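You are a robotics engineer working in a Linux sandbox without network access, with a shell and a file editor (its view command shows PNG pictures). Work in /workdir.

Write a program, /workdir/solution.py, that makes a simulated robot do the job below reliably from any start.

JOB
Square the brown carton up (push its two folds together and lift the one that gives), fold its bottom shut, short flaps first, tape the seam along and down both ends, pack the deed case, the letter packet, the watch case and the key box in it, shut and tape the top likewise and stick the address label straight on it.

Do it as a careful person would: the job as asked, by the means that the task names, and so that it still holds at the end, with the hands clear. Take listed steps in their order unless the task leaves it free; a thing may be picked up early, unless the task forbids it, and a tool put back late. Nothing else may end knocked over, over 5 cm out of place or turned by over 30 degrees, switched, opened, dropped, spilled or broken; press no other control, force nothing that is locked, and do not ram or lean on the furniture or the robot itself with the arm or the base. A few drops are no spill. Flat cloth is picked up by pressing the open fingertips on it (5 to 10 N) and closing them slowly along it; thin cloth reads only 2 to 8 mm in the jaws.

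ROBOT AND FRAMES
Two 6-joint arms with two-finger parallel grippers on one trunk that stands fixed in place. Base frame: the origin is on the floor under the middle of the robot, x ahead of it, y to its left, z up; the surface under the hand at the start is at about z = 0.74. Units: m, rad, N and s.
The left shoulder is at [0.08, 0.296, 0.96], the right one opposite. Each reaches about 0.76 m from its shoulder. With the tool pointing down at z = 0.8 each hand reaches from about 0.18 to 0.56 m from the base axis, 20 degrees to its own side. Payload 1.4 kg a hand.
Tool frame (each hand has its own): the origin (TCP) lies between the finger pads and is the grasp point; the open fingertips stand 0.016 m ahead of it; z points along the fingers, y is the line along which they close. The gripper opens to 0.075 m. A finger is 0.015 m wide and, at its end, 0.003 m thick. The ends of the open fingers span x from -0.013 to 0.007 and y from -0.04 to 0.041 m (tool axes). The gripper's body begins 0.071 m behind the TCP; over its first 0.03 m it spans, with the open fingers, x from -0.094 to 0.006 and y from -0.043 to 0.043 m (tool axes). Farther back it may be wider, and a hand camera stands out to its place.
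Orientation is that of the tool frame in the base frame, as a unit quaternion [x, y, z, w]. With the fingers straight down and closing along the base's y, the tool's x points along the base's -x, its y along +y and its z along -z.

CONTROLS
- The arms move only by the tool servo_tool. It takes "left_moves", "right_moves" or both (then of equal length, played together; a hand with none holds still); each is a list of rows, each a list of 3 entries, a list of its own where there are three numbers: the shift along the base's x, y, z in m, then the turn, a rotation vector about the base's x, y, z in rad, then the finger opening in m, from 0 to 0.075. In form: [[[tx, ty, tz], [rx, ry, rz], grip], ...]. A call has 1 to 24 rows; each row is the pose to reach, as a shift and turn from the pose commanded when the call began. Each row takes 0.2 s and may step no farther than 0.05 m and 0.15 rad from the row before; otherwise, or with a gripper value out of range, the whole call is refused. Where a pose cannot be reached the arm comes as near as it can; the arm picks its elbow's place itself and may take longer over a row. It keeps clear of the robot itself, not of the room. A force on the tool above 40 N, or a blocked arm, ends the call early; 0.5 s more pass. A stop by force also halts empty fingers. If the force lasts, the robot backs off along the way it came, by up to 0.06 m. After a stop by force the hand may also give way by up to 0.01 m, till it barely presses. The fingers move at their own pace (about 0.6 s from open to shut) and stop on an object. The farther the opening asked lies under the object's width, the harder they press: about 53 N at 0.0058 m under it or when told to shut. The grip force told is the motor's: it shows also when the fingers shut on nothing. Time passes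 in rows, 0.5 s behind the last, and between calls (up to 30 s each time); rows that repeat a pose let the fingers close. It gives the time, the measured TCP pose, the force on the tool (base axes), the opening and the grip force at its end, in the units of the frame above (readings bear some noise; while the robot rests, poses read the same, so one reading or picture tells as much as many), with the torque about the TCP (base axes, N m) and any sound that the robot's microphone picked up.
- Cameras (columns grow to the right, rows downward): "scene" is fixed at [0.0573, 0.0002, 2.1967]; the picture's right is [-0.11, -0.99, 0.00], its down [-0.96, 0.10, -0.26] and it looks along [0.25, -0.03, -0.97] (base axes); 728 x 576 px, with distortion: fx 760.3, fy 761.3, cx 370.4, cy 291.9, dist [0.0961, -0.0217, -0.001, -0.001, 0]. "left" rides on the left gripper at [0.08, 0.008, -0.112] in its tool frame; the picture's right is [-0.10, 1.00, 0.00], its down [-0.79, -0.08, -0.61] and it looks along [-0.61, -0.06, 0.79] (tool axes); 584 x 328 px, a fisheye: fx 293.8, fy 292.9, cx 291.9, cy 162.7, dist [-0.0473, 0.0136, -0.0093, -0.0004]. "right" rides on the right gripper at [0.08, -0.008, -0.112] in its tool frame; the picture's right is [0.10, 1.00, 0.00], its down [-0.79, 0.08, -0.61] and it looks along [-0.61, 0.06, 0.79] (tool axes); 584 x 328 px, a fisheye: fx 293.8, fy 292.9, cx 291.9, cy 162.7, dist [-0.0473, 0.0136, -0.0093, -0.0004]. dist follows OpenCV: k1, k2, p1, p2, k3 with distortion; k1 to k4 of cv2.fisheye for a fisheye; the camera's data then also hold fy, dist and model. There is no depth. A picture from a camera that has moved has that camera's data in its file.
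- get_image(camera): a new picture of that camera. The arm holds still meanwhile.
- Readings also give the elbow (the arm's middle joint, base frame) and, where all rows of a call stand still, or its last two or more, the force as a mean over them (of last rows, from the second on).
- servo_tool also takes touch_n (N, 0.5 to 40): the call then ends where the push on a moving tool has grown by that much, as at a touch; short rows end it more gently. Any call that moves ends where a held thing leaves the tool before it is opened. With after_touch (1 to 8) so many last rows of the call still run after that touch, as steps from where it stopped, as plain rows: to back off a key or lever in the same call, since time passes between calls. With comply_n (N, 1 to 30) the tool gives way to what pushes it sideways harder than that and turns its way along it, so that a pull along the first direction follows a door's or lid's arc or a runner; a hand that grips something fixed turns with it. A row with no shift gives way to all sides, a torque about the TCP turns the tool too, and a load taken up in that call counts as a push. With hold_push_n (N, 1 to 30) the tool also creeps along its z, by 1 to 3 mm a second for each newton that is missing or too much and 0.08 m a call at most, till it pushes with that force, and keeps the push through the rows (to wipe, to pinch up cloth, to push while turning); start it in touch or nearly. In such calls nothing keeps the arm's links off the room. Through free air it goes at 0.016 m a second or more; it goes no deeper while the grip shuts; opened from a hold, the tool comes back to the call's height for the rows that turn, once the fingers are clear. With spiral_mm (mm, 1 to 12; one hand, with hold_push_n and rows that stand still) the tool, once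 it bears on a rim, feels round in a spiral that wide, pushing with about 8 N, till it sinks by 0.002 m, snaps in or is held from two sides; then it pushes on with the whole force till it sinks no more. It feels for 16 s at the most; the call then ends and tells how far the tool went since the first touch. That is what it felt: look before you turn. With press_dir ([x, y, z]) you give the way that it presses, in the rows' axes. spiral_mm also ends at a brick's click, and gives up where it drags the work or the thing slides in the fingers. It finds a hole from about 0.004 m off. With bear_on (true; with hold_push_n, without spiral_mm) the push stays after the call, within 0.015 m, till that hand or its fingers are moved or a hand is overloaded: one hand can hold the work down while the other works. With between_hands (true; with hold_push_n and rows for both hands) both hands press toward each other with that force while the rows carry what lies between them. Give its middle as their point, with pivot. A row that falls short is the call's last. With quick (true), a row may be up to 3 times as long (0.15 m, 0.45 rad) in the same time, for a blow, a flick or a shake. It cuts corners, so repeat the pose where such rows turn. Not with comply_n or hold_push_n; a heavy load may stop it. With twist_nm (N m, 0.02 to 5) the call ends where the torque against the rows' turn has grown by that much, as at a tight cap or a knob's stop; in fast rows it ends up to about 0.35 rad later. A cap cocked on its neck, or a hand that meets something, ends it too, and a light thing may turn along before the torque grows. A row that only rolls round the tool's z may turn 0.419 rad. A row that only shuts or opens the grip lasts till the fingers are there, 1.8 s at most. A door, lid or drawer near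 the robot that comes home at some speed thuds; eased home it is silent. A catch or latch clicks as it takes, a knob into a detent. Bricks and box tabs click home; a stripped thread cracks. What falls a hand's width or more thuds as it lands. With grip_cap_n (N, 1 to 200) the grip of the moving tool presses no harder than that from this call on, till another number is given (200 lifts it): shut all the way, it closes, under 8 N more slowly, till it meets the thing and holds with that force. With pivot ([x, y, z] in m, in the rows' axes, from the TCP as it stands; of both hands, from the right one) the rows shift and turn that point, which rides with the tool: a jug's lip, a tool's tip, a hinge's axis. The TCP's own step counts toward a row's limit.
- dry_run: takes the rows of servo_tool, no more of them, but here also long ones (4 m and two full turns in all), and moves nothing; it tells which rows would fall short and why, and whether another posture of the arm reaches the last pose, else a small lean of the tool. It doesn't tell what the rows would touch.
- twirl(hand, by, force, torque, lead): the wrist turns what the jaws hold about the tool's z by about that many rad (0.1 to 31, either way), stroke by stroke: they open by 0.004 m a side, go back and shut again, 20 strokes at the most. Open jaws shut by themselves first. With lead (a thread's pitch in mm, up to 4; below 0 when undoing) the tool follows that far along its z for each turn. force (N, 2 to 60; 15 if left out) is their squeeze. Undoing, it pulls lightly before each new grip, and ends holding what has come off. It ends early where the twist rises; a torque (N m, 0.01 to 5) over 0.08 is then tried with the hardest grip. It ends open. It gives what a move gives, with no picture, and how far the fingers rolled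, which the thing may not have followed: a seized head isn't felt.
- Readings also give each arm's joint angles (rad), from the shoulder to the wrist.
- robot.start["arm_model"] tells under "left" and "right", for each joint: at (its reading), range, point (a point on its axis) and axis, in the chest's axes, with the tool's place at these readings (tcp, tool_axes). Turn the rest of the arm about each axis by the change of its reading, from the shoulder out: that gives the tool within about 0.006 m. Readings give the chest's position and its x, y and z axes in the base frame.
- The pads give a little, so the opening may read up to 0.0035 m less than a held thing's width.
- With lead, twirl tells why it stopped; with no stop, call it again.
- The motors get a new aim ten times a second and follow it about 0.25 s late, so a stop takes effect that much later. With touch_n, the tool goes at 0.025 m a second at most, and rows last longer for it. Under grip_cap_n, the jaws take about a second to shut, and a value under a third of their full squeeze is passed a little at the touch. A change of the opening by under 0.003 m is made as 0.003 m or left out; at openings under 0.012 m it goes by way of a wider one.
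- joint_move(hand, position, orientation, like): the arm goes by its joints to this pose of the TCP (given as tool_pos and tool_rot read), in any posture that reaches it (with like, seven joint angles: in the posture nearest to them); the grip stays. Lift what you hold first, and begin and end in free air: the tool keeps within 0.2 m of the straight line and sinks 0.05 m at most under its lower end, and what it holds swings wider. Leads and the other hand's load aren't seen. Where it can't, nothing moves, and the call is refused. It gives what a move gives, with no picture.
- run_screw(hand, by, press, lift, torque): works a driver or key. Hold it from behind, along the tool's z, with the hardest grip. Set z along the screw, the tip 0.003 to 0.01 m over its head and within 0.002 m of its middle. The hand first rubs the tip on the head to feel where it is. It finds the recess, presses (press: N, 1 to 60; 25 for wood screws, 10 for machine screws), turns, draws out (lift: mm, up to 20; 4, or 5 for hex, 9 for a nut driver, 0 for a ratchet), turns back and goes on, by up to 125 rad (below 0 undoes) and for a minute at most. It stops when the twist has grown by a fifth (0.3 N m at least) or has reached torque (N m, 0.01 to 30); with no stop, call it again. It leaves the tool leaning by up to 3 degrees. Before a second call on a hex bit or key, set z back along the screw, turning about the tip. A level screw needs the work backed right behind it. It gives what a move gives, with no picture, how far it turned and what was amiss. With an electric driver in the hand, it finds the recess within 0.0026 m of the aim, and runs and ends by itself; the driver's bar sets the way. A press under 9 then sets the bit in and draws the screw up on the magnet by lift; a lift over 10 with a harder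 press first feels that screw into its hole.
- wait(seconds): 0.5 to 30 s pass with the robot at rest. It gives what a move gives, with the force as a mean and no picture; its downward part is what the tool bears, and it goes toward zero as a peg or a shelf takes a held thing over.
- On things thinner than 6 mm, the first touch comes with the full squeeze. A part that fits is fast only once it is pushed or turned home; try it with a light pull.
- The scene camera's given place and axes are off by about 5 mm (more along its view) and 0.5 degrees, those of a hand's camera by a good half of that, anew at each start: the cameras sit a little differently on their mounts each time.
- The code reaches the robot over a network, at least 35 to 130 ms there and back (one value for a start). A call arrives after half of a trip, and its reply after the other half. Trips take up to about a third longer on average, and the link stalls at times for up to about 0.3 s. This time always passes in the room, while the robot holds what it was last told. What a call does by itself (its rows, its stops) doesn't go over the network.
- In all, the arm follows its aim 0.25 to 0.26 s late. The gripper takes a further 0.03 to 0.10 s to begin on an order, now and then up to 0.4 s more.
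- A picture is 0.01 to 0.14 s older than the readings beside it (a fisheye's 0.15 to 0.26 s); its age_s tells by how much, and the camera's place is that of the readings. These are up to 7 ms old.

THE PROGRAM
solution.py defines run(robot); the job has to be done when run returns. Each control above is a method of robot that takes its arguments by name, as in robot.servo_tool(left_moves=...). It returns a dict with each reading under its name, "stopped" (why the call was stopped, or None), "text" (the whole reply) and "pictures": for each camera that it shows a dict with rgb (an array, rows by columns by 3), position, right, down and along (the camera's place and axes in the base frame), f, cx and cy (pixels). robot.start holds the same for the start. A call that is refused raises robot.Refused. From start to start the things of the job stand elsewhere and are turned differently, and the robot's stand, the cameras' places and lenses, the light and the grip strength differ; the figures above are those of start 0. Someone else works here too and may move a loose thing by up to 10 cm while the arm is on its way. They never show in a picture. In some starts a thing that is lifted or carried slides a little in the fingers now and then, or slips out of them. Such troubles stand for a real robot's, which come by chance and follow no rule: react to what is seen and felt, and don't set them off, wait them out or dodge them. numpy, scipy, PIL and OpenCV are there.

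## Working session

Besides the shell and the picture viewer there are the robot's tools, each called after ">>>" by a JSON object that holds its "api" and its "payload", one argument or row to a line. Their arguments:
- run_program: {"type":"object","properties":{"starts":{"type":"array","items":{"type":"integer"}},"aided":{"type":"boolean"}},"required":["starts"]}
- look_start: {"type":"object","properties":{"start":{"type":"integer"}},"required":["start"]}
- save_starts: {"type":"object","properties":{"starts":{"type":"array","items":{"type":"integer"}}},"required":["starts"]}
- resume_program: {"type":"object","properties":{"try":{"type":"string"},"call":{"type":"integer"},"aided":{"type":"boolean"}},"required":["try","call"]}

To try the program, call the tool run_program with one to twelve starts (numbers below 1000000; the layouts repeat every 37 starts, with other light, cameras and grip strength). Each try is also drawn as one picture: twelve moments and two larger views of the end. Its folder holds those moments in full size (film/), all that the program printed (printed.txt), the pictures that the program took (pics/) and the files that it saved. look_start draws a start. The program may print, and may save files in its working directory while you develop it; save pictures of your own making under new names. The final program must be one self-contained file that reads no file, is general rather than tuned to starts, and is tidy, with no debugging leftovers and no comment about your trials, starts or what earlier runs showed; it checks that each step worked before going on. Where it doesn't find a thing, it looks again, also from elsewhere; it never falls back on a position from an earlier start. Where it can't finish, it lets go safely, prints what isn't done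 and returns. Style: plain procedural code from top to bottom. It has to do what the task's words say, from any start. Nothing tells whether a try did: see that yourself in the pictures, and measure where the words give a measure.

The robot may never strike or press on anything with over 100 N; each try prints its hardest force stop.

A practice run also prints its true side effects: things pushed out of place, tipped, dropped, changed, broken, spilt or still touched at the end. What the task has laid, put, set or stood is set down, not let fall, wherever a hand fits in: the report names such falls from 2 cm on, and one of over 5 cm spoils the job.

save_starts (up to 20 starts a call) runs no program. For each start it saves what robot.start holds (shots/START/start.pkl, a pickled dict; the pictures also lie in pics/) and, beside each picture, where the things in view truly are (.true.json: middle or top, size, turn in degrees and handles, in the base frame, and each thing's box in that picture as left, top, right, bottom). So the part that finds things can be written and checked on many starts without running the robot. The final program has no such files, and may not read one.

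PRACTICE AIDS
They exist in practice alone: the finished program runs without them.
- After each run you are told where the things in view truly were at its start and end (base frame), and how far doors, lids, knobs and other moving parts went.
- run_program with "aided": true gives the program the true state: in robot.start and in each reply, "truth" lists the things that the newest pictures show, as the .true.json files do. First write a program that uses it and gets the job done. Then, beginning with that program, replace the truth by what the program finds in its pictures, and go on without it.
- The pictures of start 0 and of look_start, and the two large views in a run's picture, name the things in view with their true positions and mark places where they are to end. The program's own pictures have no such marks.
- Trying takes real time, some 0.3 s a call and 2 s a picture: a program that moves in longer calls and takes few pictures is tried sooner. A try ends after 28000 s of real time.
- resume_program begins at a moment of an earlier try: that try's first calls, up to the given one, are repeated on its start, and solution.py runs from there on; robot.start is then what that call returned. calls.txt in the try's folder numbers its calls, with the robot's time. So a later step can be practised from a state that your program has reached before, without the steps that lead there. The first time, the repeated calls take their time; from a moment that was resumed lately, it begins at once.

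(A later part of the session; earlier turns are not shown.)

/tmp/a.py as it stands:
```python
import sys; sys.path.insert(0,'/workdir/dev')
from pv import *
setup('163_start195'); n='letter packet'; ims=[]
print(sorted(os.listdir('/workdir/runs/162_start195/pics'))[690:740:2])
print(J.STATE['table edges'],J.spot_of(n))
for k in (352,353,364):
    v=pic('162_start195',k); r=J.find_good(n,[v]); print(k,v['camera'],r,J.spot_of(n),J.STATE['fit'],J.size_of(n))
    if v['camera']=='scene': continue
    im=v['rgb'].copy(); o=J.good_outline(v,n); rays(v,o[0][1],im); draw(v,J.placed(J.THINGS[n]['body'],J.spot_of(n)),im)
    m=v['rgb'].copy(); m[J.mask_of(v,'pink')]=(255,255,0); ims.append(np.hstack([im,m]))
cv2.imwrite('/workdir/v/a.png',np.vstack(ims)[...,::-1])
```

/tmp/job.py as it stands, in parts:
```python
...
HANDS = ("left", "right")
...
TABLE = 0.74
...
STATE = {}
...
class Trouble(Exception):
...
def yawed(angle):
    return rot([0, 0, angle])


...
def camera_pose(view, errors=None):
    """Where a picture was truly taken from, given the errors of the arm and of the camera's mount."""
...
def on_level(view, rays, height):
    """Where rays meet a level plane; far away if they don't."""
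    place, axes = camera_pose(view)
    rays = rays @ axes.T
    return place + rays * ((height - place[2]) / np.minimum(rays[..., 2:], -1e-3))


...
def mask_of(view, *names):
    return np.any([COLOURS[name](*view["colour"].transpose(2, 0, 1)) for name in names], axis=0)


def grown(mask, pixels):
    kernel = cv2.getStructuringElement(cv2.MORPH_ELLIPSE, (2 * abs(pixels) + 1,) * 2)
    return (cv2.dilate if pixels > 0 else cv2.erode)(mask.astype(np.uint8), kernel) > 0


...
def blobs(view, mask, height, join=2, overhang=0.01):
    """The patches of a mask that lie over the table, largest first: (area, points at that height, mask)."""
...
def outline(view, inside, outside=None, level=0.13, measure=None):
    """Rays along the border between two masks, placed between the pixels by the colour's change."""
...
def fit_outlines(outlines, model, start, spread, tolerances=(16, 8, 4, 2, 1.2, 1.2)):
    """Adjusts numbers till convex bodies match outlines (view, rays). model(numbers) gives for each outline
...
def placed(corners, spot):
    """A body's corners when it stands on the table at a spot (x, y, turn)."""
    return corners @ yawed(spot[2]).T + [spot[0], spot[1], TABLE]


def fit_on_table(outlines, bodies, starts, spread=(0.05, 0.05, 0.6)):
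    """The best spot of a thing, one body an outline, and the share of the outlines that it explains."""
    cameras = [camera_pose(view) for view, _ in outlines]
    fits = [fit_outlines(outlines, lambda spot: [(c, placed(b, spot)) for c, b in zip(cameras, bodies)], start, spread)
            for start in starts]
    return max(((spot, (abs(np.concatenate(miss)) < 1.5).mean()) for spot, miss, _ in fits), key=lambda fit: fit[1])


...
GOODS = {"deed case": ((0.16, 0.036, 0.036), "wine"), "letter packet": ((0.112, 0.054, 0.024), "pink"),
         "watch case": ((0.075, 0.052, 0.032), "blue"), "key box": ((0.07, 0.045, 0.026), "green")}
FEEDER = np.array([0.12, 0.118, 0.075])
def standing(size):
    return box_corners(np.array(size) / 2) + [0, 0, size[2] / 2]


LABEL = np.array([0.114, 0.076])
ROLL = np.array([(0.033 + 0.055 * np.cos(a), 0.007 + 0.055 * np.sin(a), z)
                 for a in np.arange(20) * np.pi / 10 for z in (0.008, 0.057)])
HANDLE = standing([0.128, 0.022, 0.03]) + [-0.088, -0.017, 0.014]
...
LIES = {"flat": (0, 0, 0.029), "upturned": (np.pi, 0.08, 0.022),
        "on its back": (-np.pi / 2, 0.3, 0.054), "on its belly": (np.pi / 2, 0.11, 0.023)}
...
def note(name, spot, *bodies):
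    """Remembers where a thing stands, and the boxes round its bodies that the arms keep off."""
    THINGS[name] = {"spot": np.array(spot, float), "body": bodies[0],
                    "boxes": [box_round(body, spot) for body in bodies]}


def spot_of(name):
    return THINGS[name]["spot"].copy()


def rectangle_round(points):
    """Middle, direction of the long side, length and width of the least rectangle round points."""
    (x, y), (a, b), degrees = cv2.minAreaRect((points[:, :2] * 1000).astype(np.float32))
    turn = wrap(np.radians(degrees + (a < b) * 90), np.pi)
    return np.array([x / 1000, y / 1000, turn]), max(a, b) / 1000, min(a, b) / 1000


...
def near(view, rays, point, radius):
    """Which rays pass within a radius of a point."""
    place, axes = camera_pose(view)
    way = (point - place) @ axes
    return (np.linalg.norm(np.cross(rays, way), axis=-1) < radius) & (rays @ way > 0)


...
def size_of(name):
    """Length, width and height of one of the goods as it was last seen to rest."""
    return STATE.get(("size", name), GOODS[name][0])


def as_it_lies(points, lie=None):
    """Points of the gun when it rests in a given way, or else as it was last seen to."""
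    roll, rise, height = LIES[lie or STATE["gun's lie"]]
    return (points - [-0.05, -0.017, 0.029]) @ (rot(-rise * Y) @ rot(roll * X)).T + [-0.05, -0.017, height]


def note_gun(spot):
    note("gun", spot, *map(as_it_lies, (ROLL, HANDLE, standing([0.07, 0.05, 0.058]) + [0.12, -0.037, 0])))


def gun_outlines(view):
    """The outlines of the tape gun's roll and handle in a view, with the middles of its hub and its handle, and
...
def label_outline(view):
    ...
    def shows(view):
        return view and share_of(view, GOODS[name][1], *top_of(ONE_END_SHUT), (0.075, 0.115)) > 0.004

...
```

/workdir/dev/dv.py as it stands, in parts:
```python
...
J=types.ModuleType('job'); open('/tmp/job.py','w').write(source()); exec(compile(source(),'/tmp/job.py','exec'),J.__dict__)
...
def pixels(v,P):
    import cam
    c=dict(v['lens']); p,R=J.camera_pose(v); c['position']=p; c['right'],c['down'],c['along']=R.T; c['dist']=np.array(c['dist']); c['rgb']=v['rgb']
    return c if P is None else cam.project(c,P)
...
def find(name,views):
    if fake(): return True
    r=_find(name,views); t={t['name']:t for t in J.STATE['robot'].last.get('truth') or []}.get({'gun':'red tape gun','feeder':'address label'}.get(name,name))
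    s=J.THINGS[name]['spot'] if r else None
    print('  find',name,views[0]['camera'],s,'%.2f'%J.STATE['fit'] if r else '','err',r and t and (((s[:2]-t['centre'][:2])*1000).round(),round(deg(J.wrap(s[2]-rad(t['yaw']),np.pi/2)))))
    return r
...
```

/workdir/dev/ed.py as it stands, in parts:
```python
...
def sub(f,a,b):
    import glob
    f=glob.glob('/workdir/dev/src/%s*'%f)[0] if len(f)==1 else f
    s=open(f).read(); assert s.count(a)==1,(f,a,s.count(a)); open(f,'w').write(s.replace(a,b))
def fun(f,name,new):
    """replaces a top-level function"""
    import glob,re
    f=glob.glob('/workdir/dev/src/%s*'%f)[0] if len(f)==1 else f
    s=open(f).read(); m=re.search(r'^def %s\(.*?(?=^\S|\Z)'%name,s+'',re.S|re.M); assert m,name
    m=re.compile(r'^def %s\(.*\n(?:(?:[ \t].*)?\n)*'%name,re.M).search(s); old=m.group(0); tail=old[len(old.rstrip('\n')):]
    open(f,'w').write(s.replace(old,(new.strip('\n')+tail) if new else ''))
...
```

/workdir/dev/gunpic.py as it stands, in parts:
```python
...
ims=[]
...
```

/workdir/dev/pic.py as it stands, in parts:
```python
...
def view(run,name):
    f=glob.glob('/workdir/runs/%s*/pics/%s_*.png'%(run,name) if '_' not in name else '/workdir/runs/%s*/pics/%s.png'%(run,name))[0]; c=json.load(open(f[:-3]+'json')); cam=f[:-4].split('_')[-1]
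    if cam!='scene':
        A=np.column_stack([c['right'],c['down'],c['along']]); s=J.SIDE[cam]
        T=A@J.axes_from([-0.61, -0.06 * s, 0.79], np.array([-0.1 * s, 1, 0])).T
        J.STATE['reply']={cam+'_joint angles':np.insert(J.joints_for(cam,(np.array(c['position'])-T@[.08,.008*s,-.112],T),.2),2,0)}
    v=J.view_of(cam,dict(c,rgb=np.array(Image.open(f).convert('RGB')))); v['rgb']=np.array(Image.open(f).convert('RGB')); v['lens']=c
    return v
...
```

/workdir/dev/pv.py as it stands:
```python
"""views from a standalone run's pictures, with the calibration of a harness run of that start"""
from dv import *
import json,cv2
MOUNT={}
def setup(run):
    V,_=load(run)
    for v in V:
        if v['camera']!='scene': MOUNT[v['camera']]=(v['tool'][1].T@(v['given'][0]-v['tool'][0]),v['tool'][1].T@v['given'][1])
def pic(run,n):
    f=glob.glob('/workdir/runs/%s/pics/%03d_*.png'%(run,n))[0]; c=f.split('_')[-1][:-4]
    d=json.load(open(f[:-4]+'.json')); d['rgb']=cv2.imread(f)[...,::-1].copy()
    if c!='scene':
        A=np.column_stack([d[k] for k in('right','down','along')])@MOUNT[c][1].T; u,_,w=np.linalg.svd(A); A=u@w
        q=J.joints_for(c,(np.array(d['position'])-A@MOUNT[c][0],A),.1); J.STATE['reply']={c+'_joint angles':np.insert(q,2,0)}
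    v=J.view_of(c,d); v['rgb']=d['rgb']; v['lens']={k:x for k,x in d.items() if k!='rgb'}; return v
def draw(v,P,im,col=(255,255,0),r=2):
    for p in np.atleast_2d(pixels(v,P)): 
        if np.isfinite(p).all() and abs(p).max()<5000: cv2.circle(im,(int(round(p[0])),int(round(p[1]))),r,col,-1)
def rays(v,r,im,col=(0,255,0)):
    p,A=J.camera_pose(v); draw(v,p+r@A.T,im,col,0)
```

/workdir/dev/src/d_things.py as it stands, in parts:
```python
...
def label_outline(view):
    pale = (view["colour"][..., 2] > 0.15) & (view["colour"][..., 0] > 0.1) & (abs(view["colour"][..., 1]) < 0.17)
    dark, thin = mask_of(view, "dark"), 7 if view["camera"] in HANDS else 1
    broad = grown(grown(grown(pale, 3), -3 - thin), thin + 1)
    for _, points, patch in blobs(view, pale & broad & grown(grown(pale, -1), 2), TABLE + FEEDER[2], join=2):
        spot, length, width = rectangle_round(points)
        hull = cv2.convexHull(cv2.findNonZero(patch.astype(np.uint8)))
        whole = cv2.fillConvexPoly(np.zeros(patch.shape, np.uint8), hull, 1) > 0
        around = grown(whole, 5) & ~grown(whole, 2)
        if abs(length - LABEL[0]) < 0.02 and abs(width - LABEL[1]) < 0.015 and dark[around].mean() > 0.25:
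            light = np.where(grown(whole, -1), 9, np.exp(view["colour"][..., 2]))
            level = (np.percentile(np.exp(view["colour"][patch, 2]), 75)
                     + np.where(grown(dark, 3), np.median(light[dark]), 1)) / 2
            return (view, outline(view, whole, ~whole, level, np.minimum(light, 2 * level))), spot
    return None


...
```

View /workdir/v/a.png

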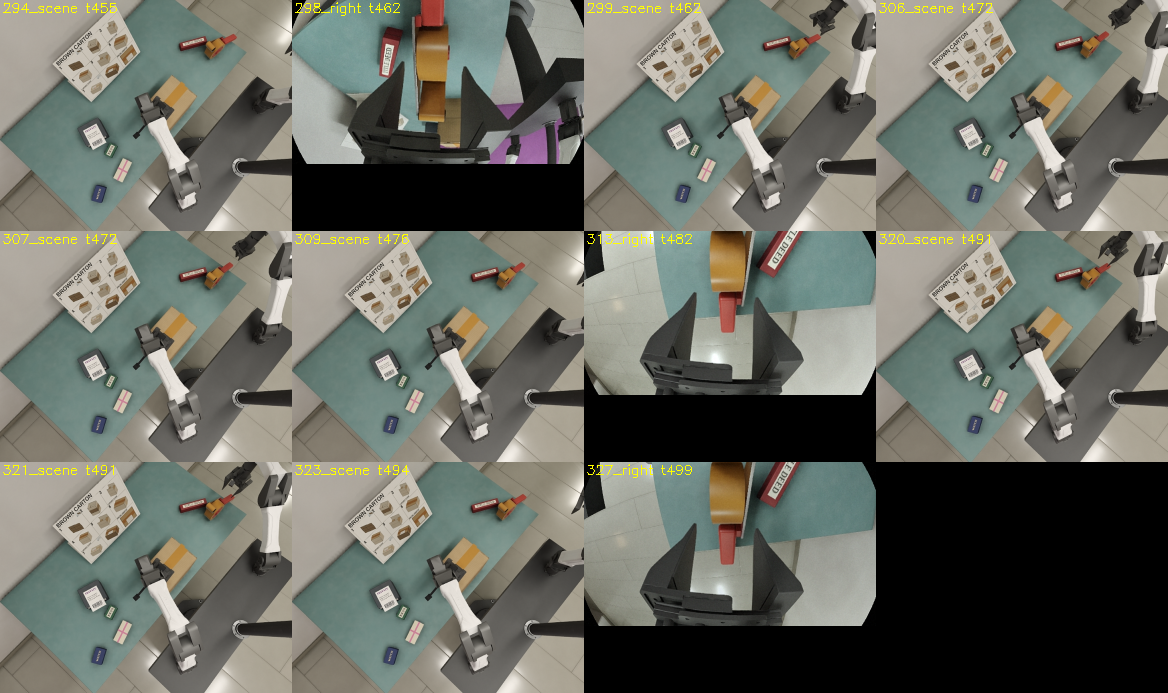

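```bash
cd /workdir && ls runs/162_start195/pics | grep png | tail -32 | tr '\n' ' '; sed -i 's/(352,353,364)/(353,364,397)/' /tmp/a.py; python3 /tmp/a.py
```

```text
310_scene.png 311_scene.png 314_right.png 317_scene.png 320_scene.png 321_scene.png 324_right.png 325_scene.png 327_scene.png 328_scene.png 333_right.png 337_right.png 340_scene.png 342_scene.png 347_scene.png 348_scene.png 353_left.png 359_scene.png 364_left.png 370_scene.png 375_left.png 381_scene.png 386_left.png 392_scene.png 397_left.png 398_scene.png 404_scene.png 406_scene.png 407_scene.png 412_left.png 418_scene.png 423_left.png []
[[ 0.185 -0.544]
 [ 0.878  0.748]] [ 0.313  0.372 -1.185]
353 left True [0.235 0.661 3.089] 0.6 [0.112 0.054 0.024]
364 left True [ 0.311  0.38  -1.189] 0.9262295081967213 [0.112 0.054 0.024]
397 left False [ 0.311  0.38  -1.189] 0.35294117647058826 [0.112 0.054 0.024]
```

View /workdir/v/a.png

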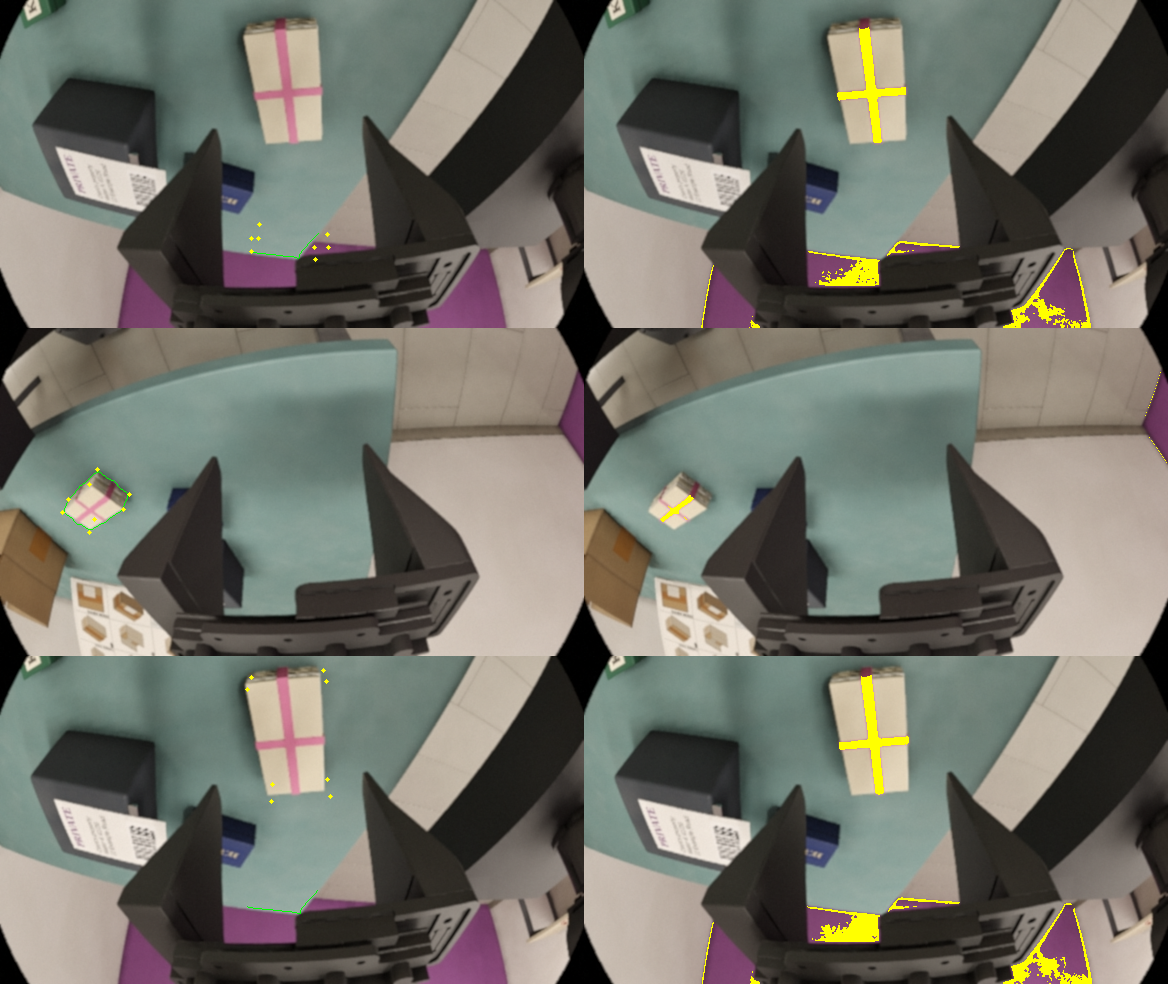

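```bash
cd /workdir && grep -n "find(\|find_good\|find_gun\|find_label\|good_outline\|gun_outlines" dev/src/*.py dev/goodall.py dev/gunall.py dev/gunpic.py dev/laball.py dev/gunmc.py; cat dev/goodall.py dev/gunall.py dev/gunpic.py; cat dev/ed.py
```

```text
dev/src/d_things.py:154:def good_outline(view, name):
dev/src/d_things.py:169:def find_good(name, views):
dev/src/d_things.py:171:    found = [seen for seen in (good_outline(view, name) for view in views) if seen and len(seen[0][1]) > 30]
dev/src/d_things.py:203:def gun_outlines(view):
dev/src/d_things.py:223:def find_gun(views):
dev/src/d_things.py:224:    found = [seen for seen in map(gun_outlines, views) if seen and min(len(rays) for _, rays in seen[0]) > 15]
dev/src/d_things.py:267:def find_label(views):
dev/src/d_things.py:280:def find(name, views):
dev/src/d_things.py:281:    return find_good(name, views) if name in GOODS else {"gun": find_gun, "feeder": find_label}[name](views)
dev/src/d_things.py:288:    if find(name, [look("scene")]):
dev/src/d_things.py:292:    if find(name, [look("scene")]):
dev/src/d_things.py:302:        if view and find(name, [view]):
dev/src/d_things.py:312:    close = find(name, [look(hand)])
dev/src/d_things.py:313:    if not close and not find(name, [look("scene")]) and apart(STATE.pop("missed at", 0), before) > 0.01:
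dev/src/d_things.py:427:    for name in [name for name in (*GOODS, "gun", "feeder") if not find(name, [view])]:
dev/src/h_goods.py:239:    return [name for name in BERTHS if find(name, [view])]
dev/goodall.py:14:                J.STATE['size',n]=J.GOODS[n][0]; ok=J.find_good(n,[v]); s=J.spot_of(n) if ok else None
dev/gunall.py:14:        ok=J.find_gun([v]); lie=J.STATE["gun's lie"] if ok else None
dev/gunpic.py:7:    o,hub,grip,hid=J.gun_outlines(v); print(hub,grip,hid,dv._find('gun',[v]),J.spot_of('gun'),J.STATE['fit'])
"""hand views of goods in saved runs: error along and across"""
import sys; sys.path.insert(0,'/workdir/dev')
from dv import *
import dv,re
out=[]
for run in sys.argv[1:]:
    V=load(run)[0]
    for i,v in enumerate(V):
        if v['camera']=='scene' or v['t']<80 or v['arm'][v['camera']]['opening']<.074: continue
        J.ARM.update(v['arm']); p,A=J.camera_pose(v); aim=J.on_level(v,np.array([0,-.2,1.]),.76)
        for t in v['truth'] or []:
            n=t['name']
            if n in J.GOODS and np.linalg.norm(aim[:2]-t['centre'][:2])<.085 and t['centre'][2]<.77:
                J.STATE['size',n]=J.GOODS[n][0]; ok=J.find_good(n,[v]); s=J.spot_of(n) if ok else None
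                e=ok and ((s[:2]-t['centre'][:2])@J.yawed(s[2])[:2,:2]*1000).round()
                print(run[:3]+run[9:],i,n[:4],e,'%.2f'%J.STATE['fit'] if ok else '')
import sys; sys.path.insert(0,'/workdir/dev')
from dv import *
import collections,dv
C=collections.Counter(); E={'s':[],'r':[]}
for d in sorted(glob.glob('/workdir/runs/%s/views.pkl'%sys.argv[1])):
    run=d.split('/')[3]; V=load(run)[0]; seen=collections.Counter()
    for i,v in enumerate(V):
        t={x['name']:x for x in v['truth'] or []}.get('red tape gun')
        if not t or v['arm']['right']['weight'] or t['centre'][2]<.7 or v['t']<85 or v['camera']=='left': continue
        k=(v['camera'],*np.round(t['centre'],2)); seen[k]+=1
        if seen[k]>2: continue
        flat=abs(t['centre'][2]-.769)<.004
        J.STATE["gun's lie"]='flat'
        ok=J.find_gun([v]); lie=J.STATE["gun's lie"] if ok else None
        C[v['camera'][0],flat,lie]+=1
        if ok and flat:
            e=1000*np.linalg.norm(J.spot_of('gun')[:2]-t['centre'][:2]),abs(deg(J.wrap(J.spot_of('gun')[2]-rad(t['yaw'])))); E[v['camera'][0]].append(e)
            if lie!='flat' or e[0]>25 or e[1]>7: print(run,i,v['camera'],lie,np.round(e),'%.2f'%J.STATE['fit'])
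print(sorted(C.items(),key=str)); print({k:np.percentile(e,[50,90,99],axis=0).T.round(1).tolist() for k,e in E.items()})
import sys; sys.path.insert(0,'/workdir/dev')
from dv import *
import cv2,dv
ims=[]
for a in sys.argv[1:]:
    run,i=a.split(':'); V,_=load(run); v=V[int(i)]; J.STATE["gun's lie"]='flat'
    o,hub,grip,hid=J.gun_outlines(v); print(hub,grip,hid,dv._find('gun',[v]),J.spot_of('gun'),J.STATE['fit'])
    red,tape=J.grown(J.mask_of(v,'red'),-1),J.mask_of(v,'tape')
    print([(round(a,4),round(tape[J.grown(p,7)&~J.grown(p,4)].mean(),2)) for a,_,p in J.blobs(v,red,.795,join=1)])
    im=cv2.resize(v['rgb'][...,::-1],None,fx=3,fy=3,interpolation=cv2.INTER_CUBIC)
    for (_,r),c in zip(o,((255,0,0),(0,255,0))):
        for p in pixels(v,J.on_level(v,r,.78)): cv2.circle(im,(int(p[0]*3+1),int(p[1]*3+1)),1,c,-1)
    for b in (J.ROLL,J.HANDLE): cv2.polylines(im,[cv2.convexHull((pixels(v,J.placed(J.as_it_lies(b),J.spot_of('gun')))[:,:2]*3+1).astype(np.int32))],True,(255,255,255),1)
    c=(pixels(v,hub[None])[0,:2]*3).astype(int); im=cv2.copyMakeBorder(im,500,500,500,500,0); ims.append(im[c[1]+250:c[1]+750,c[0]+270:c[0]+800])
cv2.imwrite('/workdir/v/a.png',np.hstack(ims))
import re,glob
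def sub(f,a,b):
    import glob
    f=glob.glob('/workdir/dev/src/%s*'%f)[0] if len(f)==1 else f
    s=open(f).read(); assert s.count(a)==1,(f,a,s.count(a)); open(f,'w').write(s.replace(a,b))
def fun(f,name,new):
    """replaces a top-level function"""
    import glob,re
    f=glob.glob('/workdir/dev/src/%s*'%f)[0] if len(f)==1 else f
    s=open(f).read(); m=re.search(r'^def %s\(.*?(?=^\S|\Z)'%name,s+'',re.S|re.M); assert m,name
    m=re.compile(r'^def %s\(.*\n(?:(?:[ \t].*)?\n)*'%name,re.M).search(s); old=m.group(0); tail=old[len(old.rstrip('\n')):]
    open(f,'w').write(s.replace(old,(new.strip('\n')+tail) if new else ''))
def rs(f,a,b):
    """replace, ignoring how white space is laid out in a"""
    f=glob.glob('/workdir/dev/src/%s*'%f)[0]; s=open(f).read()
    p=r'\s+'.join(map(re.escape,a.split())); m=list(re.finditer(p,s)); assert len(m)==1,(a,len(m))
    open(f,'w').write(s[:m[0].start()]+b+s[m[0].end():])
```

```bash
cd /workdir && cat dev/src/g_tape.py
```

```text
# ---------------------------------------------------------------- the tape gun
# Its axes as it lies on the table: x from the handle to the nose, z up; the origin is under its middle.

ROLLER = np.array([0.142, -0.049, 0.027])
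RING = np.array([(0.033 + 0.034 * np.cos(a), 0.009 + 0.034 * np.sin(a), 0.057) for a in np.arange(36) * np.pi / 18])
GUN_BALLS = np.array([(x, -0.017, 0.029, 0.019) for x in (-0.14, -0.11, -0.08)]
                     + [(0.033 + 0.03 * np.cos(a), 0.007 + 0.03 * np.sin(a), 0.031, 0.03) for a in np.arange(6) * 1.047]
                     + [(0.095, -0.03, 0.031, 0.028), (0.128, -0.036, 0.031, 0.028)])


def gun_grip(flipped, slant, along):
    """The tool's pose on the handle, in the gun's axes."""
    return np.array([along, -0.017, 0.029]), rot([0, -slant, 0]) @ yawed(np.pi * flipped) @ DOWN


TAPING_GRIP = (1, 0.2, -0.038)
CARRYING_GRIPS = [gun_grip(flipped, slant, 0.035 * slant - 0.065)
                  for flipped, slant in ((0, 0.4), (0, 0.2), (0, 0), (0, 0.6), (1, 0.2), (1, -0.1), (1, -0.4))]


def on_gun(place, axes, grip, push=(0, 0, 0)):
    return place + axes @ grip[0], axes @ grip[1], np.asarray(push, float)


def at_gun(spot, grip, above=0.0):
    return on_gun(placed(above * Z, spot), yawed(spot[2]), grip)


def carry_gun(grip):
    """Tells the right arm what it holds."""
    def seen(points):
        return (as_it_lies(points) - grip[0]) @ grip[1]

    STATE["gun's grip"] = grip
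    ARM["right"].update({"weight": [(seen(np.array([0.022, 0.004, 0.032])), -4.5 * Z)], "point": seen(ROLLER),
                         "held balls": np.column_stack([seen(GUN_BALLS[:, :3]), GUN_BALLS[:, 3]])})


def gun_poses(spot, grip):
    """From where the hand's camera sees the lying gun, down to the grip."""
    pose = at_gun(spot, grip)
    return [shifted(pose, 0.12 * Z + 0.035 * (pose[1] + yawed(spot[2])) @ X), shifted(pose, 0.07 * Z), pose]


def take_gun(grip):
    """Picks the gun up."""
    set_opening(["right"], 0.06)
    travel({"right": gun_poses(spot_of("gun"), grip)[0]})
    expect("right", "gun")
    poses = gun_poses(spot_of("gun"), grip)
    move({"right": poses[1:]}, 0.02)
    set_opening(["right"], 0)
    if abs(opening_of("right") + 0.001 - np.ptp(as_it_lies(HANDLE)[:, 1])) > 0.005:
        raise Trouble("the gun's handle is not between the fingers")
    STATE["gun's last spot"] = THINGS.pop("gun")["spot"]
    STATE.setdefault("gun's home", STATE["gun's last spot"])
    carry_gun(grip)
    move({"right": [shifted(poses[2], 0.06 * Z)]}, 0.02)


def leave_gun(spot, away):
    """Lets go of the gun, which is to lie flat at a spot, and moves the hand away."""
    pose = ARM["right"]["aim"][:2]
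    carry_nothing("right")
    play({"right": [pose]})
    set_opening(["right"], 0.06, grip_cap_n=200)
    move({"right": [shifted(pose, away)]})
    STATE["gun's lie"] = "flat"
    note_gun(spot)


def put_gun(spot):
    grip = STATE["gun's grip"]
    travel({"right": at_gun(spot, grip, 0.06)}, 0.8)
    move({"right": [at_gun(spot, grip, 0.012)]}, 0.02)
    move({"right": [at_gun(spot, grip)]}, 0.004)
    leave_gun(spot, 0.1 * Z)


def grip_as_seen():
    """How the gun truly lies in the grip for taping, by the dark ring on its roll."""
    pause()
    _, slant, along = TAPING_GRIP
    view, tool = look("right"), true_pose("right")

    def model(numbers):
        place, axes = gun_grip(1, *numbers[:2])
        return [(camera_pose(view), tool[0] + (RING - place - [0, *numbers[2:]]) @ axes @ tool[1].T)]

    red, _, light = cv2.split(view["colour"])
    ring = (cv2.morphologyEx(light, cv2.MORPH_BLACKHAT, np.ones((7, 7))) > 0.45) & (cv2.blur(red, (9, 9)) > 0.4)
    rays = view["rays"][ring & near(view, view["rays"], model([slant, along, 0, 0])[0][1].mean(0), 0.055)]
    if len(rays) < 200:
        raise Trouble("the gun's roll does not show in the hand")
    numbers, misses, _ = fit_outlines([(view, rays)], model, [slant, along, 0, 0], [0.04, 0.02, 0.005, 0.005],
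                                      (30, 16, 8, 4, 2))
    STATE["fit"] = numbers, (abs(misses[0]) < 2.5).mean(), len(rays)
    if (abs(misses[0]) < 2.5).mean() < 0.5 or abs(numbers[0] - slant) > 0.15 or abs(numbers[3]) > 0.012:
        raise Trouble("the gun lies askew in the hand")
    place, axes = gun_grip(1, *numbers[:2])
    return place + numbers[3] * Z, axes


def rolling(rim, grip, along, above, lean, push):
    """The tool pose that has the roller's middle at a place over the seam, the handle leaning to the left."""
    axes = rim[1] @ rot([-lean, 0, 0]) @ np.column_stack([-Z, -Y, -X])
    return on_gun(rim[0] + rim[1] @ [0, along, above] - axes @ ROLLER, axes, grip, rim[1] @ push)


def roll(top, places, sideways=False):
    """Takes the roller through places (along, above, lean, push). Returns the top's frame, shifted to make up for
    what the roller ends off its aim: across the seam, or else along its push."""
    poses = [rolling(top, STATE["gun's grip"], *place) for place in places]
    move({"right": poses}, 0.006)
    way = top[1] @ X if sideways else unit(poses[-1][2])
    if abs(lag_of("right", way)) > 0.022:
        raise Trouble("the roller does not run as it should")
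    return top[0] + lag_of("right", way) * way * (1 if sideways else -1), top[1]


def start_strip(top):
    """Rolls up the right end wall. The tape takes only near the wall's middle, and is heard when it does."""
    for across in (0, -0.016, 0.016):
        STATE["tape heard"] = False
        seam = top[0] + across * top[1] @ X, top[1]
        wall = roll(seam, [(-0.16, -0.03, 0, 0 * Y), (-0.16, -0.052, 0, 0 * Y), (-0.148, -0.052, 0, 0 * Y)],
                    sideways=True)
        wall = roll(wall, [(-0.135, -0.052, 0, force * Y) for force in (0, 3, 7)])
        wall = roll(wall, [(-0.135, -0.052, 0, 7 * Y), (-0.135, -0.014, 0, 7 * Y)])
        if np.linalg.norm(grip_as_seen()[0] - STATE["gun's grip"][0]) > 0.008:
            raise Trouble("the gun has slid in the fingers")
        if STATE["tape heard"]:
            return seam[0] + top[1] @ ((wall[0] - seam[0]) @ top[1] * Y), top[1]
    raise Trouble("the tape does not take on the end wall")


def lay_strip(top):
    """Lays a strip up the right end wall and along the seam. The left hand holds the flaps till the tape does."""
    move({"left": [astride_seam(top, -22 * Z)]})
    over_edge = [(-0.135, -0.008, 0, 4 * Y), (-0.137, 0.004, 0, 0 * Y), (-0.135, 0.026, 0.1, 0 * Z),
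                 (-0.103, 0.026, 0.1, 0 * Z)]
    try:
        seam = roll(start_strip(top), over_edge + [(-0.103, 0.012, 0.1, push) for push in (-2 * Z, Y - 9 * Z)])
        STATE["tape heard"] = False
        seam = roll(seam, [(-0.012, 0.012, 0.1, Y - 9 * Z)])
        if not STATE["tape heard"]:
            raise Trouble("the tape does not run along the seam")
        move({"left": [astride_seam(top, 0 * Z, 0.015), astride_seam(top, 0 * Z, 0.04, 0.1)]}, 0.015)
        STATE["seam held"] = False
        park(["left"])
        roll(seam, [(0.105, 0.012, 0.1, Y - 9 * Z)])
    finally:
        pose = ARM["right"]["aim"]
        move({"right": [shifted(pose, 0.02 * Z - 0.003 * Y), shifted(pose, 0.05 * Z - 0.115 * Y)]}, 0.015)


def gun_room(spot, grip, ignore=("gun",)):
    return room("right", gun_poses(spot, grip), 0.06, ignore)


def lay_gun_down():
    """Puts the gun back where it was taken from, if it is in the hand."""
    if ARM["right"]["weight"]:
        put_gun(STATE["gun's last spot"])


def carrying_choice(*spots):
    """The room that the best grip for carrying the gun leaves at some spots, and that grip."""
    return max(((min(0.02, *(gun_room(spot, grip) for spot in spots)), grip) for grip in CARRYING_GRIPS),
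               key=lambda choice: choice[0])


def swung(spot, by):
    """The gun's spot after a turn about its roll."""
    return spot + (yawed(spot[2]) - yawed(spot[2] + by)) @ X * 0.045 + by * Z


def swing_gun(end):
    """Pushes the gun's handle round till it points as at a spot. Tells whether there was a way."""
    start = spot_of("gun")
    by = end[2] - start[2]

    def at(turn, gap, above):
        point = placed(np.array([-lever, np.sign(by) * gap - 0.017, above]), swung(start, turn))
        return tip_pose(point, yawed(heading_of("right", point)) @ rot(-tilt * Y) @ DOWN)

    for lever, tilt in itertools.product((0.115, 0.08), (0.2, 0.5, 0.8, -0.15)):
        pushing = [at(turn, 0.02, 0.022) for turn in np.linspace(0, by, 5)]
        way = [at(0, 0.05, 0.08), at(0, 0.05, 0.022), *pushing, at(by, 0.035, 0.08)]
        safe = within_table(placed(-0.06 * by * Y, start)) > min(0.08, within_table(start))
        if safe and min(room("right", way[:2], 0, ()), room("right", way, 0, ["gun"])) > 0:
            drag({"right": way}, 0)
            return True
    return False


def nudge_gun(grips):
    """Swings or drags the gun toward a spot that leaves room for one of some grips."""
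    def gain(end):
        free = min(0.015, max([-0.01] + [gun_room(end, grip) for grip in grips]),
                   clearance("gun", end, boxes_but("gun")) + 0.01)
        return free - 0.05 * gun_off(end, [0.45, -0.37, 1.2])

    middle = placed(-0.04 * X, spot_of("gun"))
    if look_from("right", [(out, middle[1], 1.05) for out in (0.8 * middle[0], 0.4, 0.33)], middle, raised=0.1):
        expect("right", "gun")
    start = spot_of("gun")
    ends = [swung(start, by) for by in (-0.9, -0.5, 0.5, 0.9)]
    ends += [start + length * yawed(heading) @ X for length in (0.05, 0.1) for heading in np.arange(12) * np.pi / 6]
    for end in sorted(ends, key=gain, reverse=True):
        if draw_to("right", "gun", end) if end[2] == start[2] else swing_gun(end):
            return
    raise Trouble("the gun lies out of reach")


def righting(spot, flipped, slant):
    """Poses in which the upturned gun stands on its nose and then swivels in the fingers down to a spot."""
    return [(placed(rot(up * Y) @ [-0.274, 0, 0.029] + [0.154, -0.017, 0], spot),
             yawed(spot[2]) @ gun_grip(1 - flipped, np.interp(up, [0, 1.35], [0.6, 1.8 - slant]), 0)[1])
            for up in np.linspace(1.35, 0, 7)]


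def landing_spots():
    """Spots where there is room for the gun to be turned onto its plate and to be taken again."""
    spots = np.array(list(itertools.product((0.45, 0.5, 0.55, 0.4), (-0.4, -0.35, -0.45, -0.3, -0.5),
                                            np.arange(-1.6, 1.7, 0.4))))
    return [spot for spot in spots if within_table(placed(ROLL, spot)).min() > 0.03
            and min(box_gap(placed(GUN_BALLS[:, :3], spot), GUN_BALLS[:, 3], box) for box in boxes_but("gun")) > 0.025
            and carrying_choice(spot)[0] > 0.015]


def wrist_work(grip, pose):
    """How far the joints go from a grip on the lying gun to a pose."""
    return np.linalg.norm(joints_for("right", at_gun(spot_of("gun"), grip)) - joints_for("right", pose))


def right_gun():
    """Takes the upturned gun by the end of its handle and turns it over its nose, or else gives it more room."""
    holds = [(1, 0.4), (1, 0), (0, 0.7)]
    free = [hold for hold in holds if gun_room(spot_of("gun"), gun_grip(*hold, -0.12)) > 0.005]
    choices = [(gun_grip(*hold, -0.12), righting(end, *hold), end)
               for hold, end in itertools.product(free, landing_spots())]
    choices = [choice for choice in choices if room("right", choice[1], 0.06, ["gun"]) > 0.01]
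    if not choices:
        return nudge_gun([gun_grip(*hold, -0.12) for hold in holds[:2]])
    grip, poses, end = min(choices, key=lambda choice: wrist_work(choice[0], choice[1][0]))
    take_gun(grip)
    travel({"right": shifted(poses[0], 0.03 * Z)}, 0.7)
    move({"right": poses[:1]}, 0.01)
    carry_nothing("right")
    move({"right": poses[1:]}, 0.012, grip_cap_n=15)
    leave_gun(end, 0.1 * Z)


def lean_gun():
    """Leans the gun that stands on its edge over till it sinks onto its plate, or else gives it more room."""
    side = np.sign(LIES[STATE["gun's lie"]][0])
    lean, edge = rot(-0.8 * side * X), (0.021 * side - 0.017) * Y
    grips = [(as_it_lies(place), axes) for place, axes in CARRYING_GRIPS]
    free = [grip for grip in grips if gun_room(spot_of("gun"), grip) > -0.005]
    origin = edge - lean @ edge + [0, -0.075 * side, 0.004]
    choices = [(grip, on_gun(placed(origin, end), yawed(end[2]) @ lean, grip), end)
               for grip, end in itertools.product(free, landing_spots())]
    choices = [choice for choice in choices if room("right", [choice[1]], 0.06, ["gun"]) > 0.02]
    if not choices:
        return nudge_gun(grips)
    grip, pose, end = min(choices, key=lambda choice: wrist_work(*choice[:2]))
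    take_gun(grip)
    travel({"right": shifted(pose, 0.05 * Z)}, 0.7)
    move({"right": [pose]}, 0.008)
    leave_gun(end, 0.02 * Z - 0.08 * pose[1] @ Z)


def shift_gun(end):
    """Carries the flat gun to a spot or, failing that, to its stand, or else gives it more room."""
    for goal in (end, STATE["gun's stand"]):
        freedom, grip = carrying_choice(spot_of("gun"), goal)
        if freedom > -0.003:
            take_gun(grip)
            return put_gun(goal)
    nudge_gun([grip for grip in CARRYING_GRIPS if gun_room(STATE["gun's stand"], grip) > -0.003])


def gun_off(spot, other):
    off = spot - other
    return apart(np.r_[off[:2], wrap(off[2])], 0)


def move_gun(end, free=HANDS):
    """Brings the gun to a spot, by as many moves as it takes from the way that it lies."""
    for _ in range(7):
        lay_gun_down()
        park(free)
        locate("gun", free)
        if STATE["gun's lie"] == "upturned":
            right_gun()
        elif STATE["gun's lie"] != "flat":
            lean_gun()
        elif gun_off(spot_of("gun"), end) > 0.025:
            shift_gun(end)
        else:
            return
    raise Trouble("the gun does not lie where it was put")


def hold_seam(height):
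    locate_carton(tube(height))
    top = top_of(height)
    set_opening(["left"], 0.05)
    travel({"left": astride_seam(top, 0 * Z, 0.04, 0.1)})
    expect_carton()
    move({"left": [astride_seam(top, 0 * Z, 0.01), astride_seam(top, -10 * Z)]}, 0.01)
    STATE["seam held"] = True


def strip_lies(height):
    """Whether tape shows along the seam and on the right end wall."""
    def along_seam(camera):
        return share_of(look(camera), "tape", *top_of(height), (0.008, 0.09)) > 0.6

    park()
    locate_carton(tube(height))
    seen = along_seam("scene")
    return tape_on_end(0, height - 0.025) and (seen or along_seam("right"))


def tape_once(height):
    """Lays one strip, unless it is seen to lie already, and puts the gun down."""
    if STATE["seam held"]:
        play({"left": [astride_seam(top_of(height), STATE["holding push"])]})
    lay_gun_down()
    if "gun" not in THINGS or gun_off(spot_of("gun"), STATE["gun's stand"]) > 0.07:
        move_gun(STATE["gun's stand"], ["right"])
    if not STATE["seam held"]:
        if STATE["strip begun"] and strip_lies(height):
            return
        hold_seam(height)
    locate_carton(partial(tube, height), [np.pi / 2], ["right"])
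    top, grip = top_of(height), gun_grip(*TAPING_GRIP)
    locate("gun", ["right"])
    if STATE["gun's lie"] != "flat" or gun_room(spot_of("gun"), grip) < 0.005:
        move_gun(STATE["gun's stand"], ["right"])
    take_gun(grip)
    travel({"right": rolling(top, grip, -0.185, -0.025, 0, 0 * Y)}, 0.8)
    carry_gun(grip_as_seen())
    STATE["strip begun"] = True
    lay_strip(top)
    lay_gun_down()
    if not strip_lies(height):
        raise Trouble("the tape does not lie as it should")


def tape_seam(height):
    """A strip begins low on one end wall and runs along the seam; the carton is turned about for a second one."""
    STATE.update({"seam held": True, "strip begun": False})
    persist(tape_once, height, free=["right"], tries=7)
    persist(turn_to, STATE["work spot"] + np.pi * Z, height)
    STATE["strip begun"] = False
    persist(tape_once, height, free=["right"], tries=7)
```

```bash
cd /workdir && python3 - <<'E'
import sys; sys.path.insert(0,'dev')
from ed import *
fun('d','good_outline','''
def bare_share(view, body, spot):
    """How much of a body at a spot would be where the bare table shows."""
    points = placed(0.8 * body + 0.2 * body.mean(0), spot)
    bare = view["rays"][mask_of(view, "table") & near(view, view["rays"], points.mean(0), 0.1)]
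    return np.mean([near(view, bare, point, 0.0015).any() for point in points])


def good_outlines(view, name):
    """Outlines that may be one of the goods, each with guesses at its spot, since an end may be out of sight."""
    size, colour = GOODS[name]
    own, join = mask_of(view, colour), 6 if view["camera"] in HANDS else 3
    for _, points, patch in blobs(view, own & grown(grown(own, -1), 3), TABLE + size[2], join):
        spot, length, width = rectangle_round(points)
        if 0.55 * size[0] < length < size[0] + 0.07 and 0.6 * size[2] < width < size[1] + 0.06:
            if colour == "pink":
                patch = ~grown(mask_of(view, "table"), 2) & near(view, view["rays"], points.mean(0), 0.065)
            rays = outline(view, grown(patch, 1), level=0.1 if colour == "pink" else 0.14)
            unseen = (size[0] - length) / 2 * yawed(spot[2]) @ X
            if len(rays) > 30:
                yield rays, [spot + turn * Z for turn in (0, 0.8, 1.57, -0.8)] + [spot + unseen, spot - unseen]
''')
fun('d','find_good','''
def find_good(name, view):
    """Notes one of the goods that lies flat or, after a fall, on its side or end."""
    fits = [(0, None, None)]
    for (rays, starts), order in itertools.product(good_outlines(view, name), ([0, 1, 2], [0, 2, 1], [1, 2, 0])):
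        body = standing(np.array(GOODS[name][0])[order])
        spot, share = fit_on_table([(view, rays)], [body], starts, (0.02, 0.02, 0.6))
        share -= 0.2 * (np.ptp(body[:, 2]) != size_of(name)[2]) + max(0, bare_share(view, body, spot) - 0.25)
        fits.append((share, spot, body))
    share, spot, body = max(fits, key=lambda fit: fit[0])
    STATE["fit"] = share
    if share < (0.42 if name == "letter packet" else 0.5 if view["camera"] in HANDS else 0.6):
        return False
    note(name, spot, body)
    STATE["size", name] = np.ptp(body, axis=0)
    return True
''')
fun('d','find_gun','''
def find_gun(view):
    found = gun_outlines(view)
    if not found or min(len(rays) for _, rays in found[0]) <= 15:
        return False
    (outlines, hub, grip, hidden), fits = found, []
    for lie in LIES if hidden else {"flat", STATE["gun's lie"]}:
        bodies = [as_it_lies(body, lie) for body in (ROLL, HANDLE)]
        starts = []
        for aside in (0, -0.02, 0.02)[:1 + 2 * hidden]:
            middle = bodies[0].mean(0) + aside * Y
            turn = np.arctan2(*(hub - grip)[1::-1]) - np.arctan2(*(middle - bodies[1].mean(0))[1::-1])
            starts.append(np.r_[(hub - yawed(turn) @ middle)[:2], turn])
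        spot, share = fit_on_table(outlines, bodies, starts, (0.02, 0.02, 0.2))
        share -= hidden * bare_share(view, bodies[0], spot) + 0.05 * (lie != STATE["gun's lie"])
        fits.append((share, lie, spot))
    share, lie, spot = max(fits)
    STATE["fit"] = share
    STATE["fits"] = fits
    if share < (0.45 if hidden else 0.4):
        return False
    STATE["gun's lie"] = lie
    note_gun(spot)
    return True
''')
fun('d','find_label','''
def find_label(view):
    found, body, camera = label_outline(view), standing([*LABEL, 0.0002]) + FEEDER * Z, camera_pose(view)
    if not found:
        return False
    spot, (miss,), _ = fit_outlines([(view, found[0])], lambda spot: [(camera, placed(body + spot[3] * Z, spot))],
                                    [*found[1], 0], (0.02, 0.02, 0.2, 0.015 if view["camera"] in HANDS else 0.001))
    STATE["fit"] = (abs(miss) < 1.5).mean()
    if (abs(miss) < 1.5).mean() <= 0.6:
        return False
    note("feeder", spot[:3], standing(FEEDER) + 0.026 * X, body)
    return True
''')
sub('d','return (view, outline(view, whole, ~whole, level, np.minimum(light, 2 * level))), spot','return outline(view, whole, ~whole, level, np.minimum(light, 2 * level)), spot')
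fun('d','find','''
def find(name, view):
    return find_good(name, view) if name in GOODS else {"gun": find_gun, "feeder": find_label}[name](view)
''')
import re,glob
for f in glob.glob('dev/src/*.py'):
    s=open(f).read(); t=re.sub(r'find\(name, \[(look\([^)]*\)|view)\]\)',r'find(name, \1)',s)
    if t!=s: open(f,'w').write(t)
sub('dev/dv.py',"views[0]['camera'],s,","views['camera'],s,")
sub('dev/goodall.py',"(n,[v])","(n,v)"); sub('dev/gunall.py',"([v])","(v)"); sub('dev/gunpic.py',"'gun',[v]","'gun',v")
E
grep -n "find(" dev/src/*.py; grep -n "label" dev/laball.py; sed -i 's/find_good(n,\[v\])/find_good(n,v)/; s/o=J.good_outline(v,n); rays(v,o\[0\]\[1\],im);//' /tmp/a.py; python3 /tmp/a.py
cat > /tmp/g.py <<'E'
import sys; sys.path.insert(0,'/workdir/dev')
from pv import *
st=sys.argv[1]; setup('163_start'+st); ims=[]; J.STATE["gun's lie"]='flat'
for k in map(int,sys.argv[2:]):
    v=pic('162_start'+st,k); J.STATE['fits']=[]; r=J.find_gun(v); print(k,v['camera'],r,J.STATE["gun's lie"],[(round(a,2),b,c) for a,b,c in J.STATE['fits']])
    f=J.gun_outlines(v); z=3 if v['camera']=='scene' else 1.5
    im=cv2.resize(v['rgb'][...,::-1],None,fx=z,fy=z,interpolation=cv2.INTER_CUBIC)
    if f:
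      o,hub,grip,hid=f
      for (_,r),c in zip(o,((255,0,0),(0,255,0))):
        for p in pixels(v,J.on_level(v,r,.78)): cv2.circle(im,(int(p[0]*z+z/3),int(p[1]*z+z/3)),1,c,-1)
    for b in (J.ROLL,J.HANDLE): cv2.polylines(im,[cv2.convexHull((pixels(v,J.placed(J.as_it_lies(b),J.spot_of('gun')))[:,:2]*z+z/3).astype(np.int32))],True,(255,255,255),1)
    c=(pixels(v,J.placed(0*Z,J.spot_of('gun'))[None])[0,:2]*3).astype(int) if z==3 else [438,246]; im=cv2.copyMakeBorder(im,500,500,500,500,0); ims.append(im[c[1]+250:c[1]+750,c[0]+270:c[0]+730])
cv2.imwrite('/workdir/v/a.png',np.vstack([np.hstack(ims[i:i+3]) for i in range(0,len(ims),3)]))
E
python3 /tmp/g.py 196 294 298 309 313 323 327; cat runs/162_start196/printed.txt; sed -n 285,322p runs/162_start196/calls.txt | cut -c1-150
```

```text
dev/src/d_things.py:283:def find(name, view):
dev/src/d_things.py:291:    if find(name, look("scene")):
dev/src/d_things.py:295:    if find(name, look("scene")):
dev/src/d_things.py:305:        if view and find(name, view):
dev/src/d_things.py:315:    close = find(name, look(hand))
dev/src/d_things.py:316:    if not close and not find(name, look("scene")) and apart(STATE.pop("missed at", 0), before) > 0.01:
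dev/src/d_things.py:430:    for name in [name for name in (*GOODS, "gun", "feeder") if not find(name, view)]:
dev/src/h_goods.py:239:    return [name for name in BERTHS if find(name, view)]
5:    t0=[float(l.split()[2][1:]) for l in open(f) if l.startswith('# label')]
13:        r=J.label_outline(v); t=truth(int(run.split('start')[1])%37)['address label']
[]
[[ 0.185 -0.544]
 [ 0.878  0.748]] [ 0.313  0.372 -1.185]
353 left True [0.315 0.377 1.947] 0.8016701461377871 [0.112 0.054 0.024]
364 left True [ 0.311  0.38  -1.189] 0.9262295081967213 [0.112 0.054 0.024]
397 left True [0.316 0.377 1.948] 0.837953091684435 [0.112 0.054 0.024]
294 scene True on its back [(np.float64(0.25), 'flat', array([ 0.416, -0.51 ,  1.218])), (np.float64(-0.07), 'upturned', array([ 0.383, -0.516,  1.625])), (np.float64(0.61), 'on its back', array([ 0.41 , -0.496,  1.294])), (np.float64(0.54), 'on its belly', array([ 0.411, -0.491,  1.375]))]
298 right False on its back []
309 scene True on its back [(np.float64(0.13), 'flat', array([ 0.427, -0.513,  1.368])), (np.float64(-0.06), 'upturned', array([ 0.396, -0.531,  1.858])), (np.float64(0.62), 'on its back', array([ 0.421, -0.502,  1.42 ])), (np.float64(0.56), 'on its belly', array([ 0.421, -0.497,  1.508]))]
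313 right True on its back [(np.float64(-0.19), 'flat', array([ 0.443, -0.5  ,  1.345])), (np.float64(0.01), 'upturned', array([ 0.42 , -0.496,  1.534])), (np.float64(0.51), 'on its back', array([ 0.428, -0.496,  1.475])), (np.float64(0.47), 'on its belly', array([ 0.424, -0.49 ,  1.527]))]
323 scene True on its back [(np.float64(0.15), 'flat', array([ 0.424, -0.511,  1.325])), (np.float64(-0.08), 'upturned', array([ 0.392, -0.516,  1.689])), (np.float64(0.64), 'on its back', array([ 0.418, -0.501,  1.366])), (np.float64(0.58), 'on its belly', array([ 0.42 , -0.495,  1.438]))]
327 right True on its back [(np.float64(-0.25), 'flat', array([ 0.427, -0.482,  1.408])), (np.float64(-0.01), 'upturned', array([ 0.417, -0.49 ,  1.487])), (np.float64(0.52), 'on its back', array([ 0.428, -0.482,  1.42 ])), (np.float64(0.41), 'on its belly', array([ 0.424, -0.475,  1.472]))]
At 98 s: trying again, because a thing has slipped out of the right hand.
At 446 s: trying again, because a thing has slipped out of the right hand.
At 466 s: trying again, because the gun's handle is not between the fingers.
At 486 s: trying again, because the gun's handle is not between the fingers.
At 503 s: trying again, because the gun's handle is not between the fingers.
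At 521 s: trying again, because the gun's handle is not between the fingers.
At 540 s: trying again, because the gun's handle is not between the fingers.
Stopped because the gun's handle is not between the fingers. Not done: tape the bottom, turn the carton over, pack the goods, fold the top shut, tape the top, stick the label on, put the tape gun back.
285 487.9 s wait
286 488.7 s servo_tool
287 490.2 s servo_tool
288 491.0 s servo_tool
289 491.1 s get_image
290 491.2 s get_image
291 494.1 s servo_tool
292 494.2 s get_image
293 495.6 s servo_tool
294 498.0 s servo_tool
295 499.1 s wait
296 499.2 s get_image
297 501.7 s servo_tool
298 503.2 s servo_tool
299 505.3 s wait
300 506.6 s servo_tool
301 508.0 s servo_tool
302 508.8 s servo_tool
303 508.8 s get_image
304 509.0 s get_image
305 511.9 s servo_tool
306 512.0 s get_image
307 513.7 s servo_tool
308 516.2 s servo_tool
309 517.2 s wait
310 517.3 s get_image
311 519.9 s servo_tool
312 521.3 s servo_tool
313 523.4 s wait
314 524.2 s servo_tool
315 526.2 s servo_tool
316 527.0 s servo_tool
317 527.1 s get_image
318 527.2 s get_image
319 530.0 s servo_tool
320 530.0 s get_image
321 531.4 s servo_tool
322 535.9 s servo_tool
```

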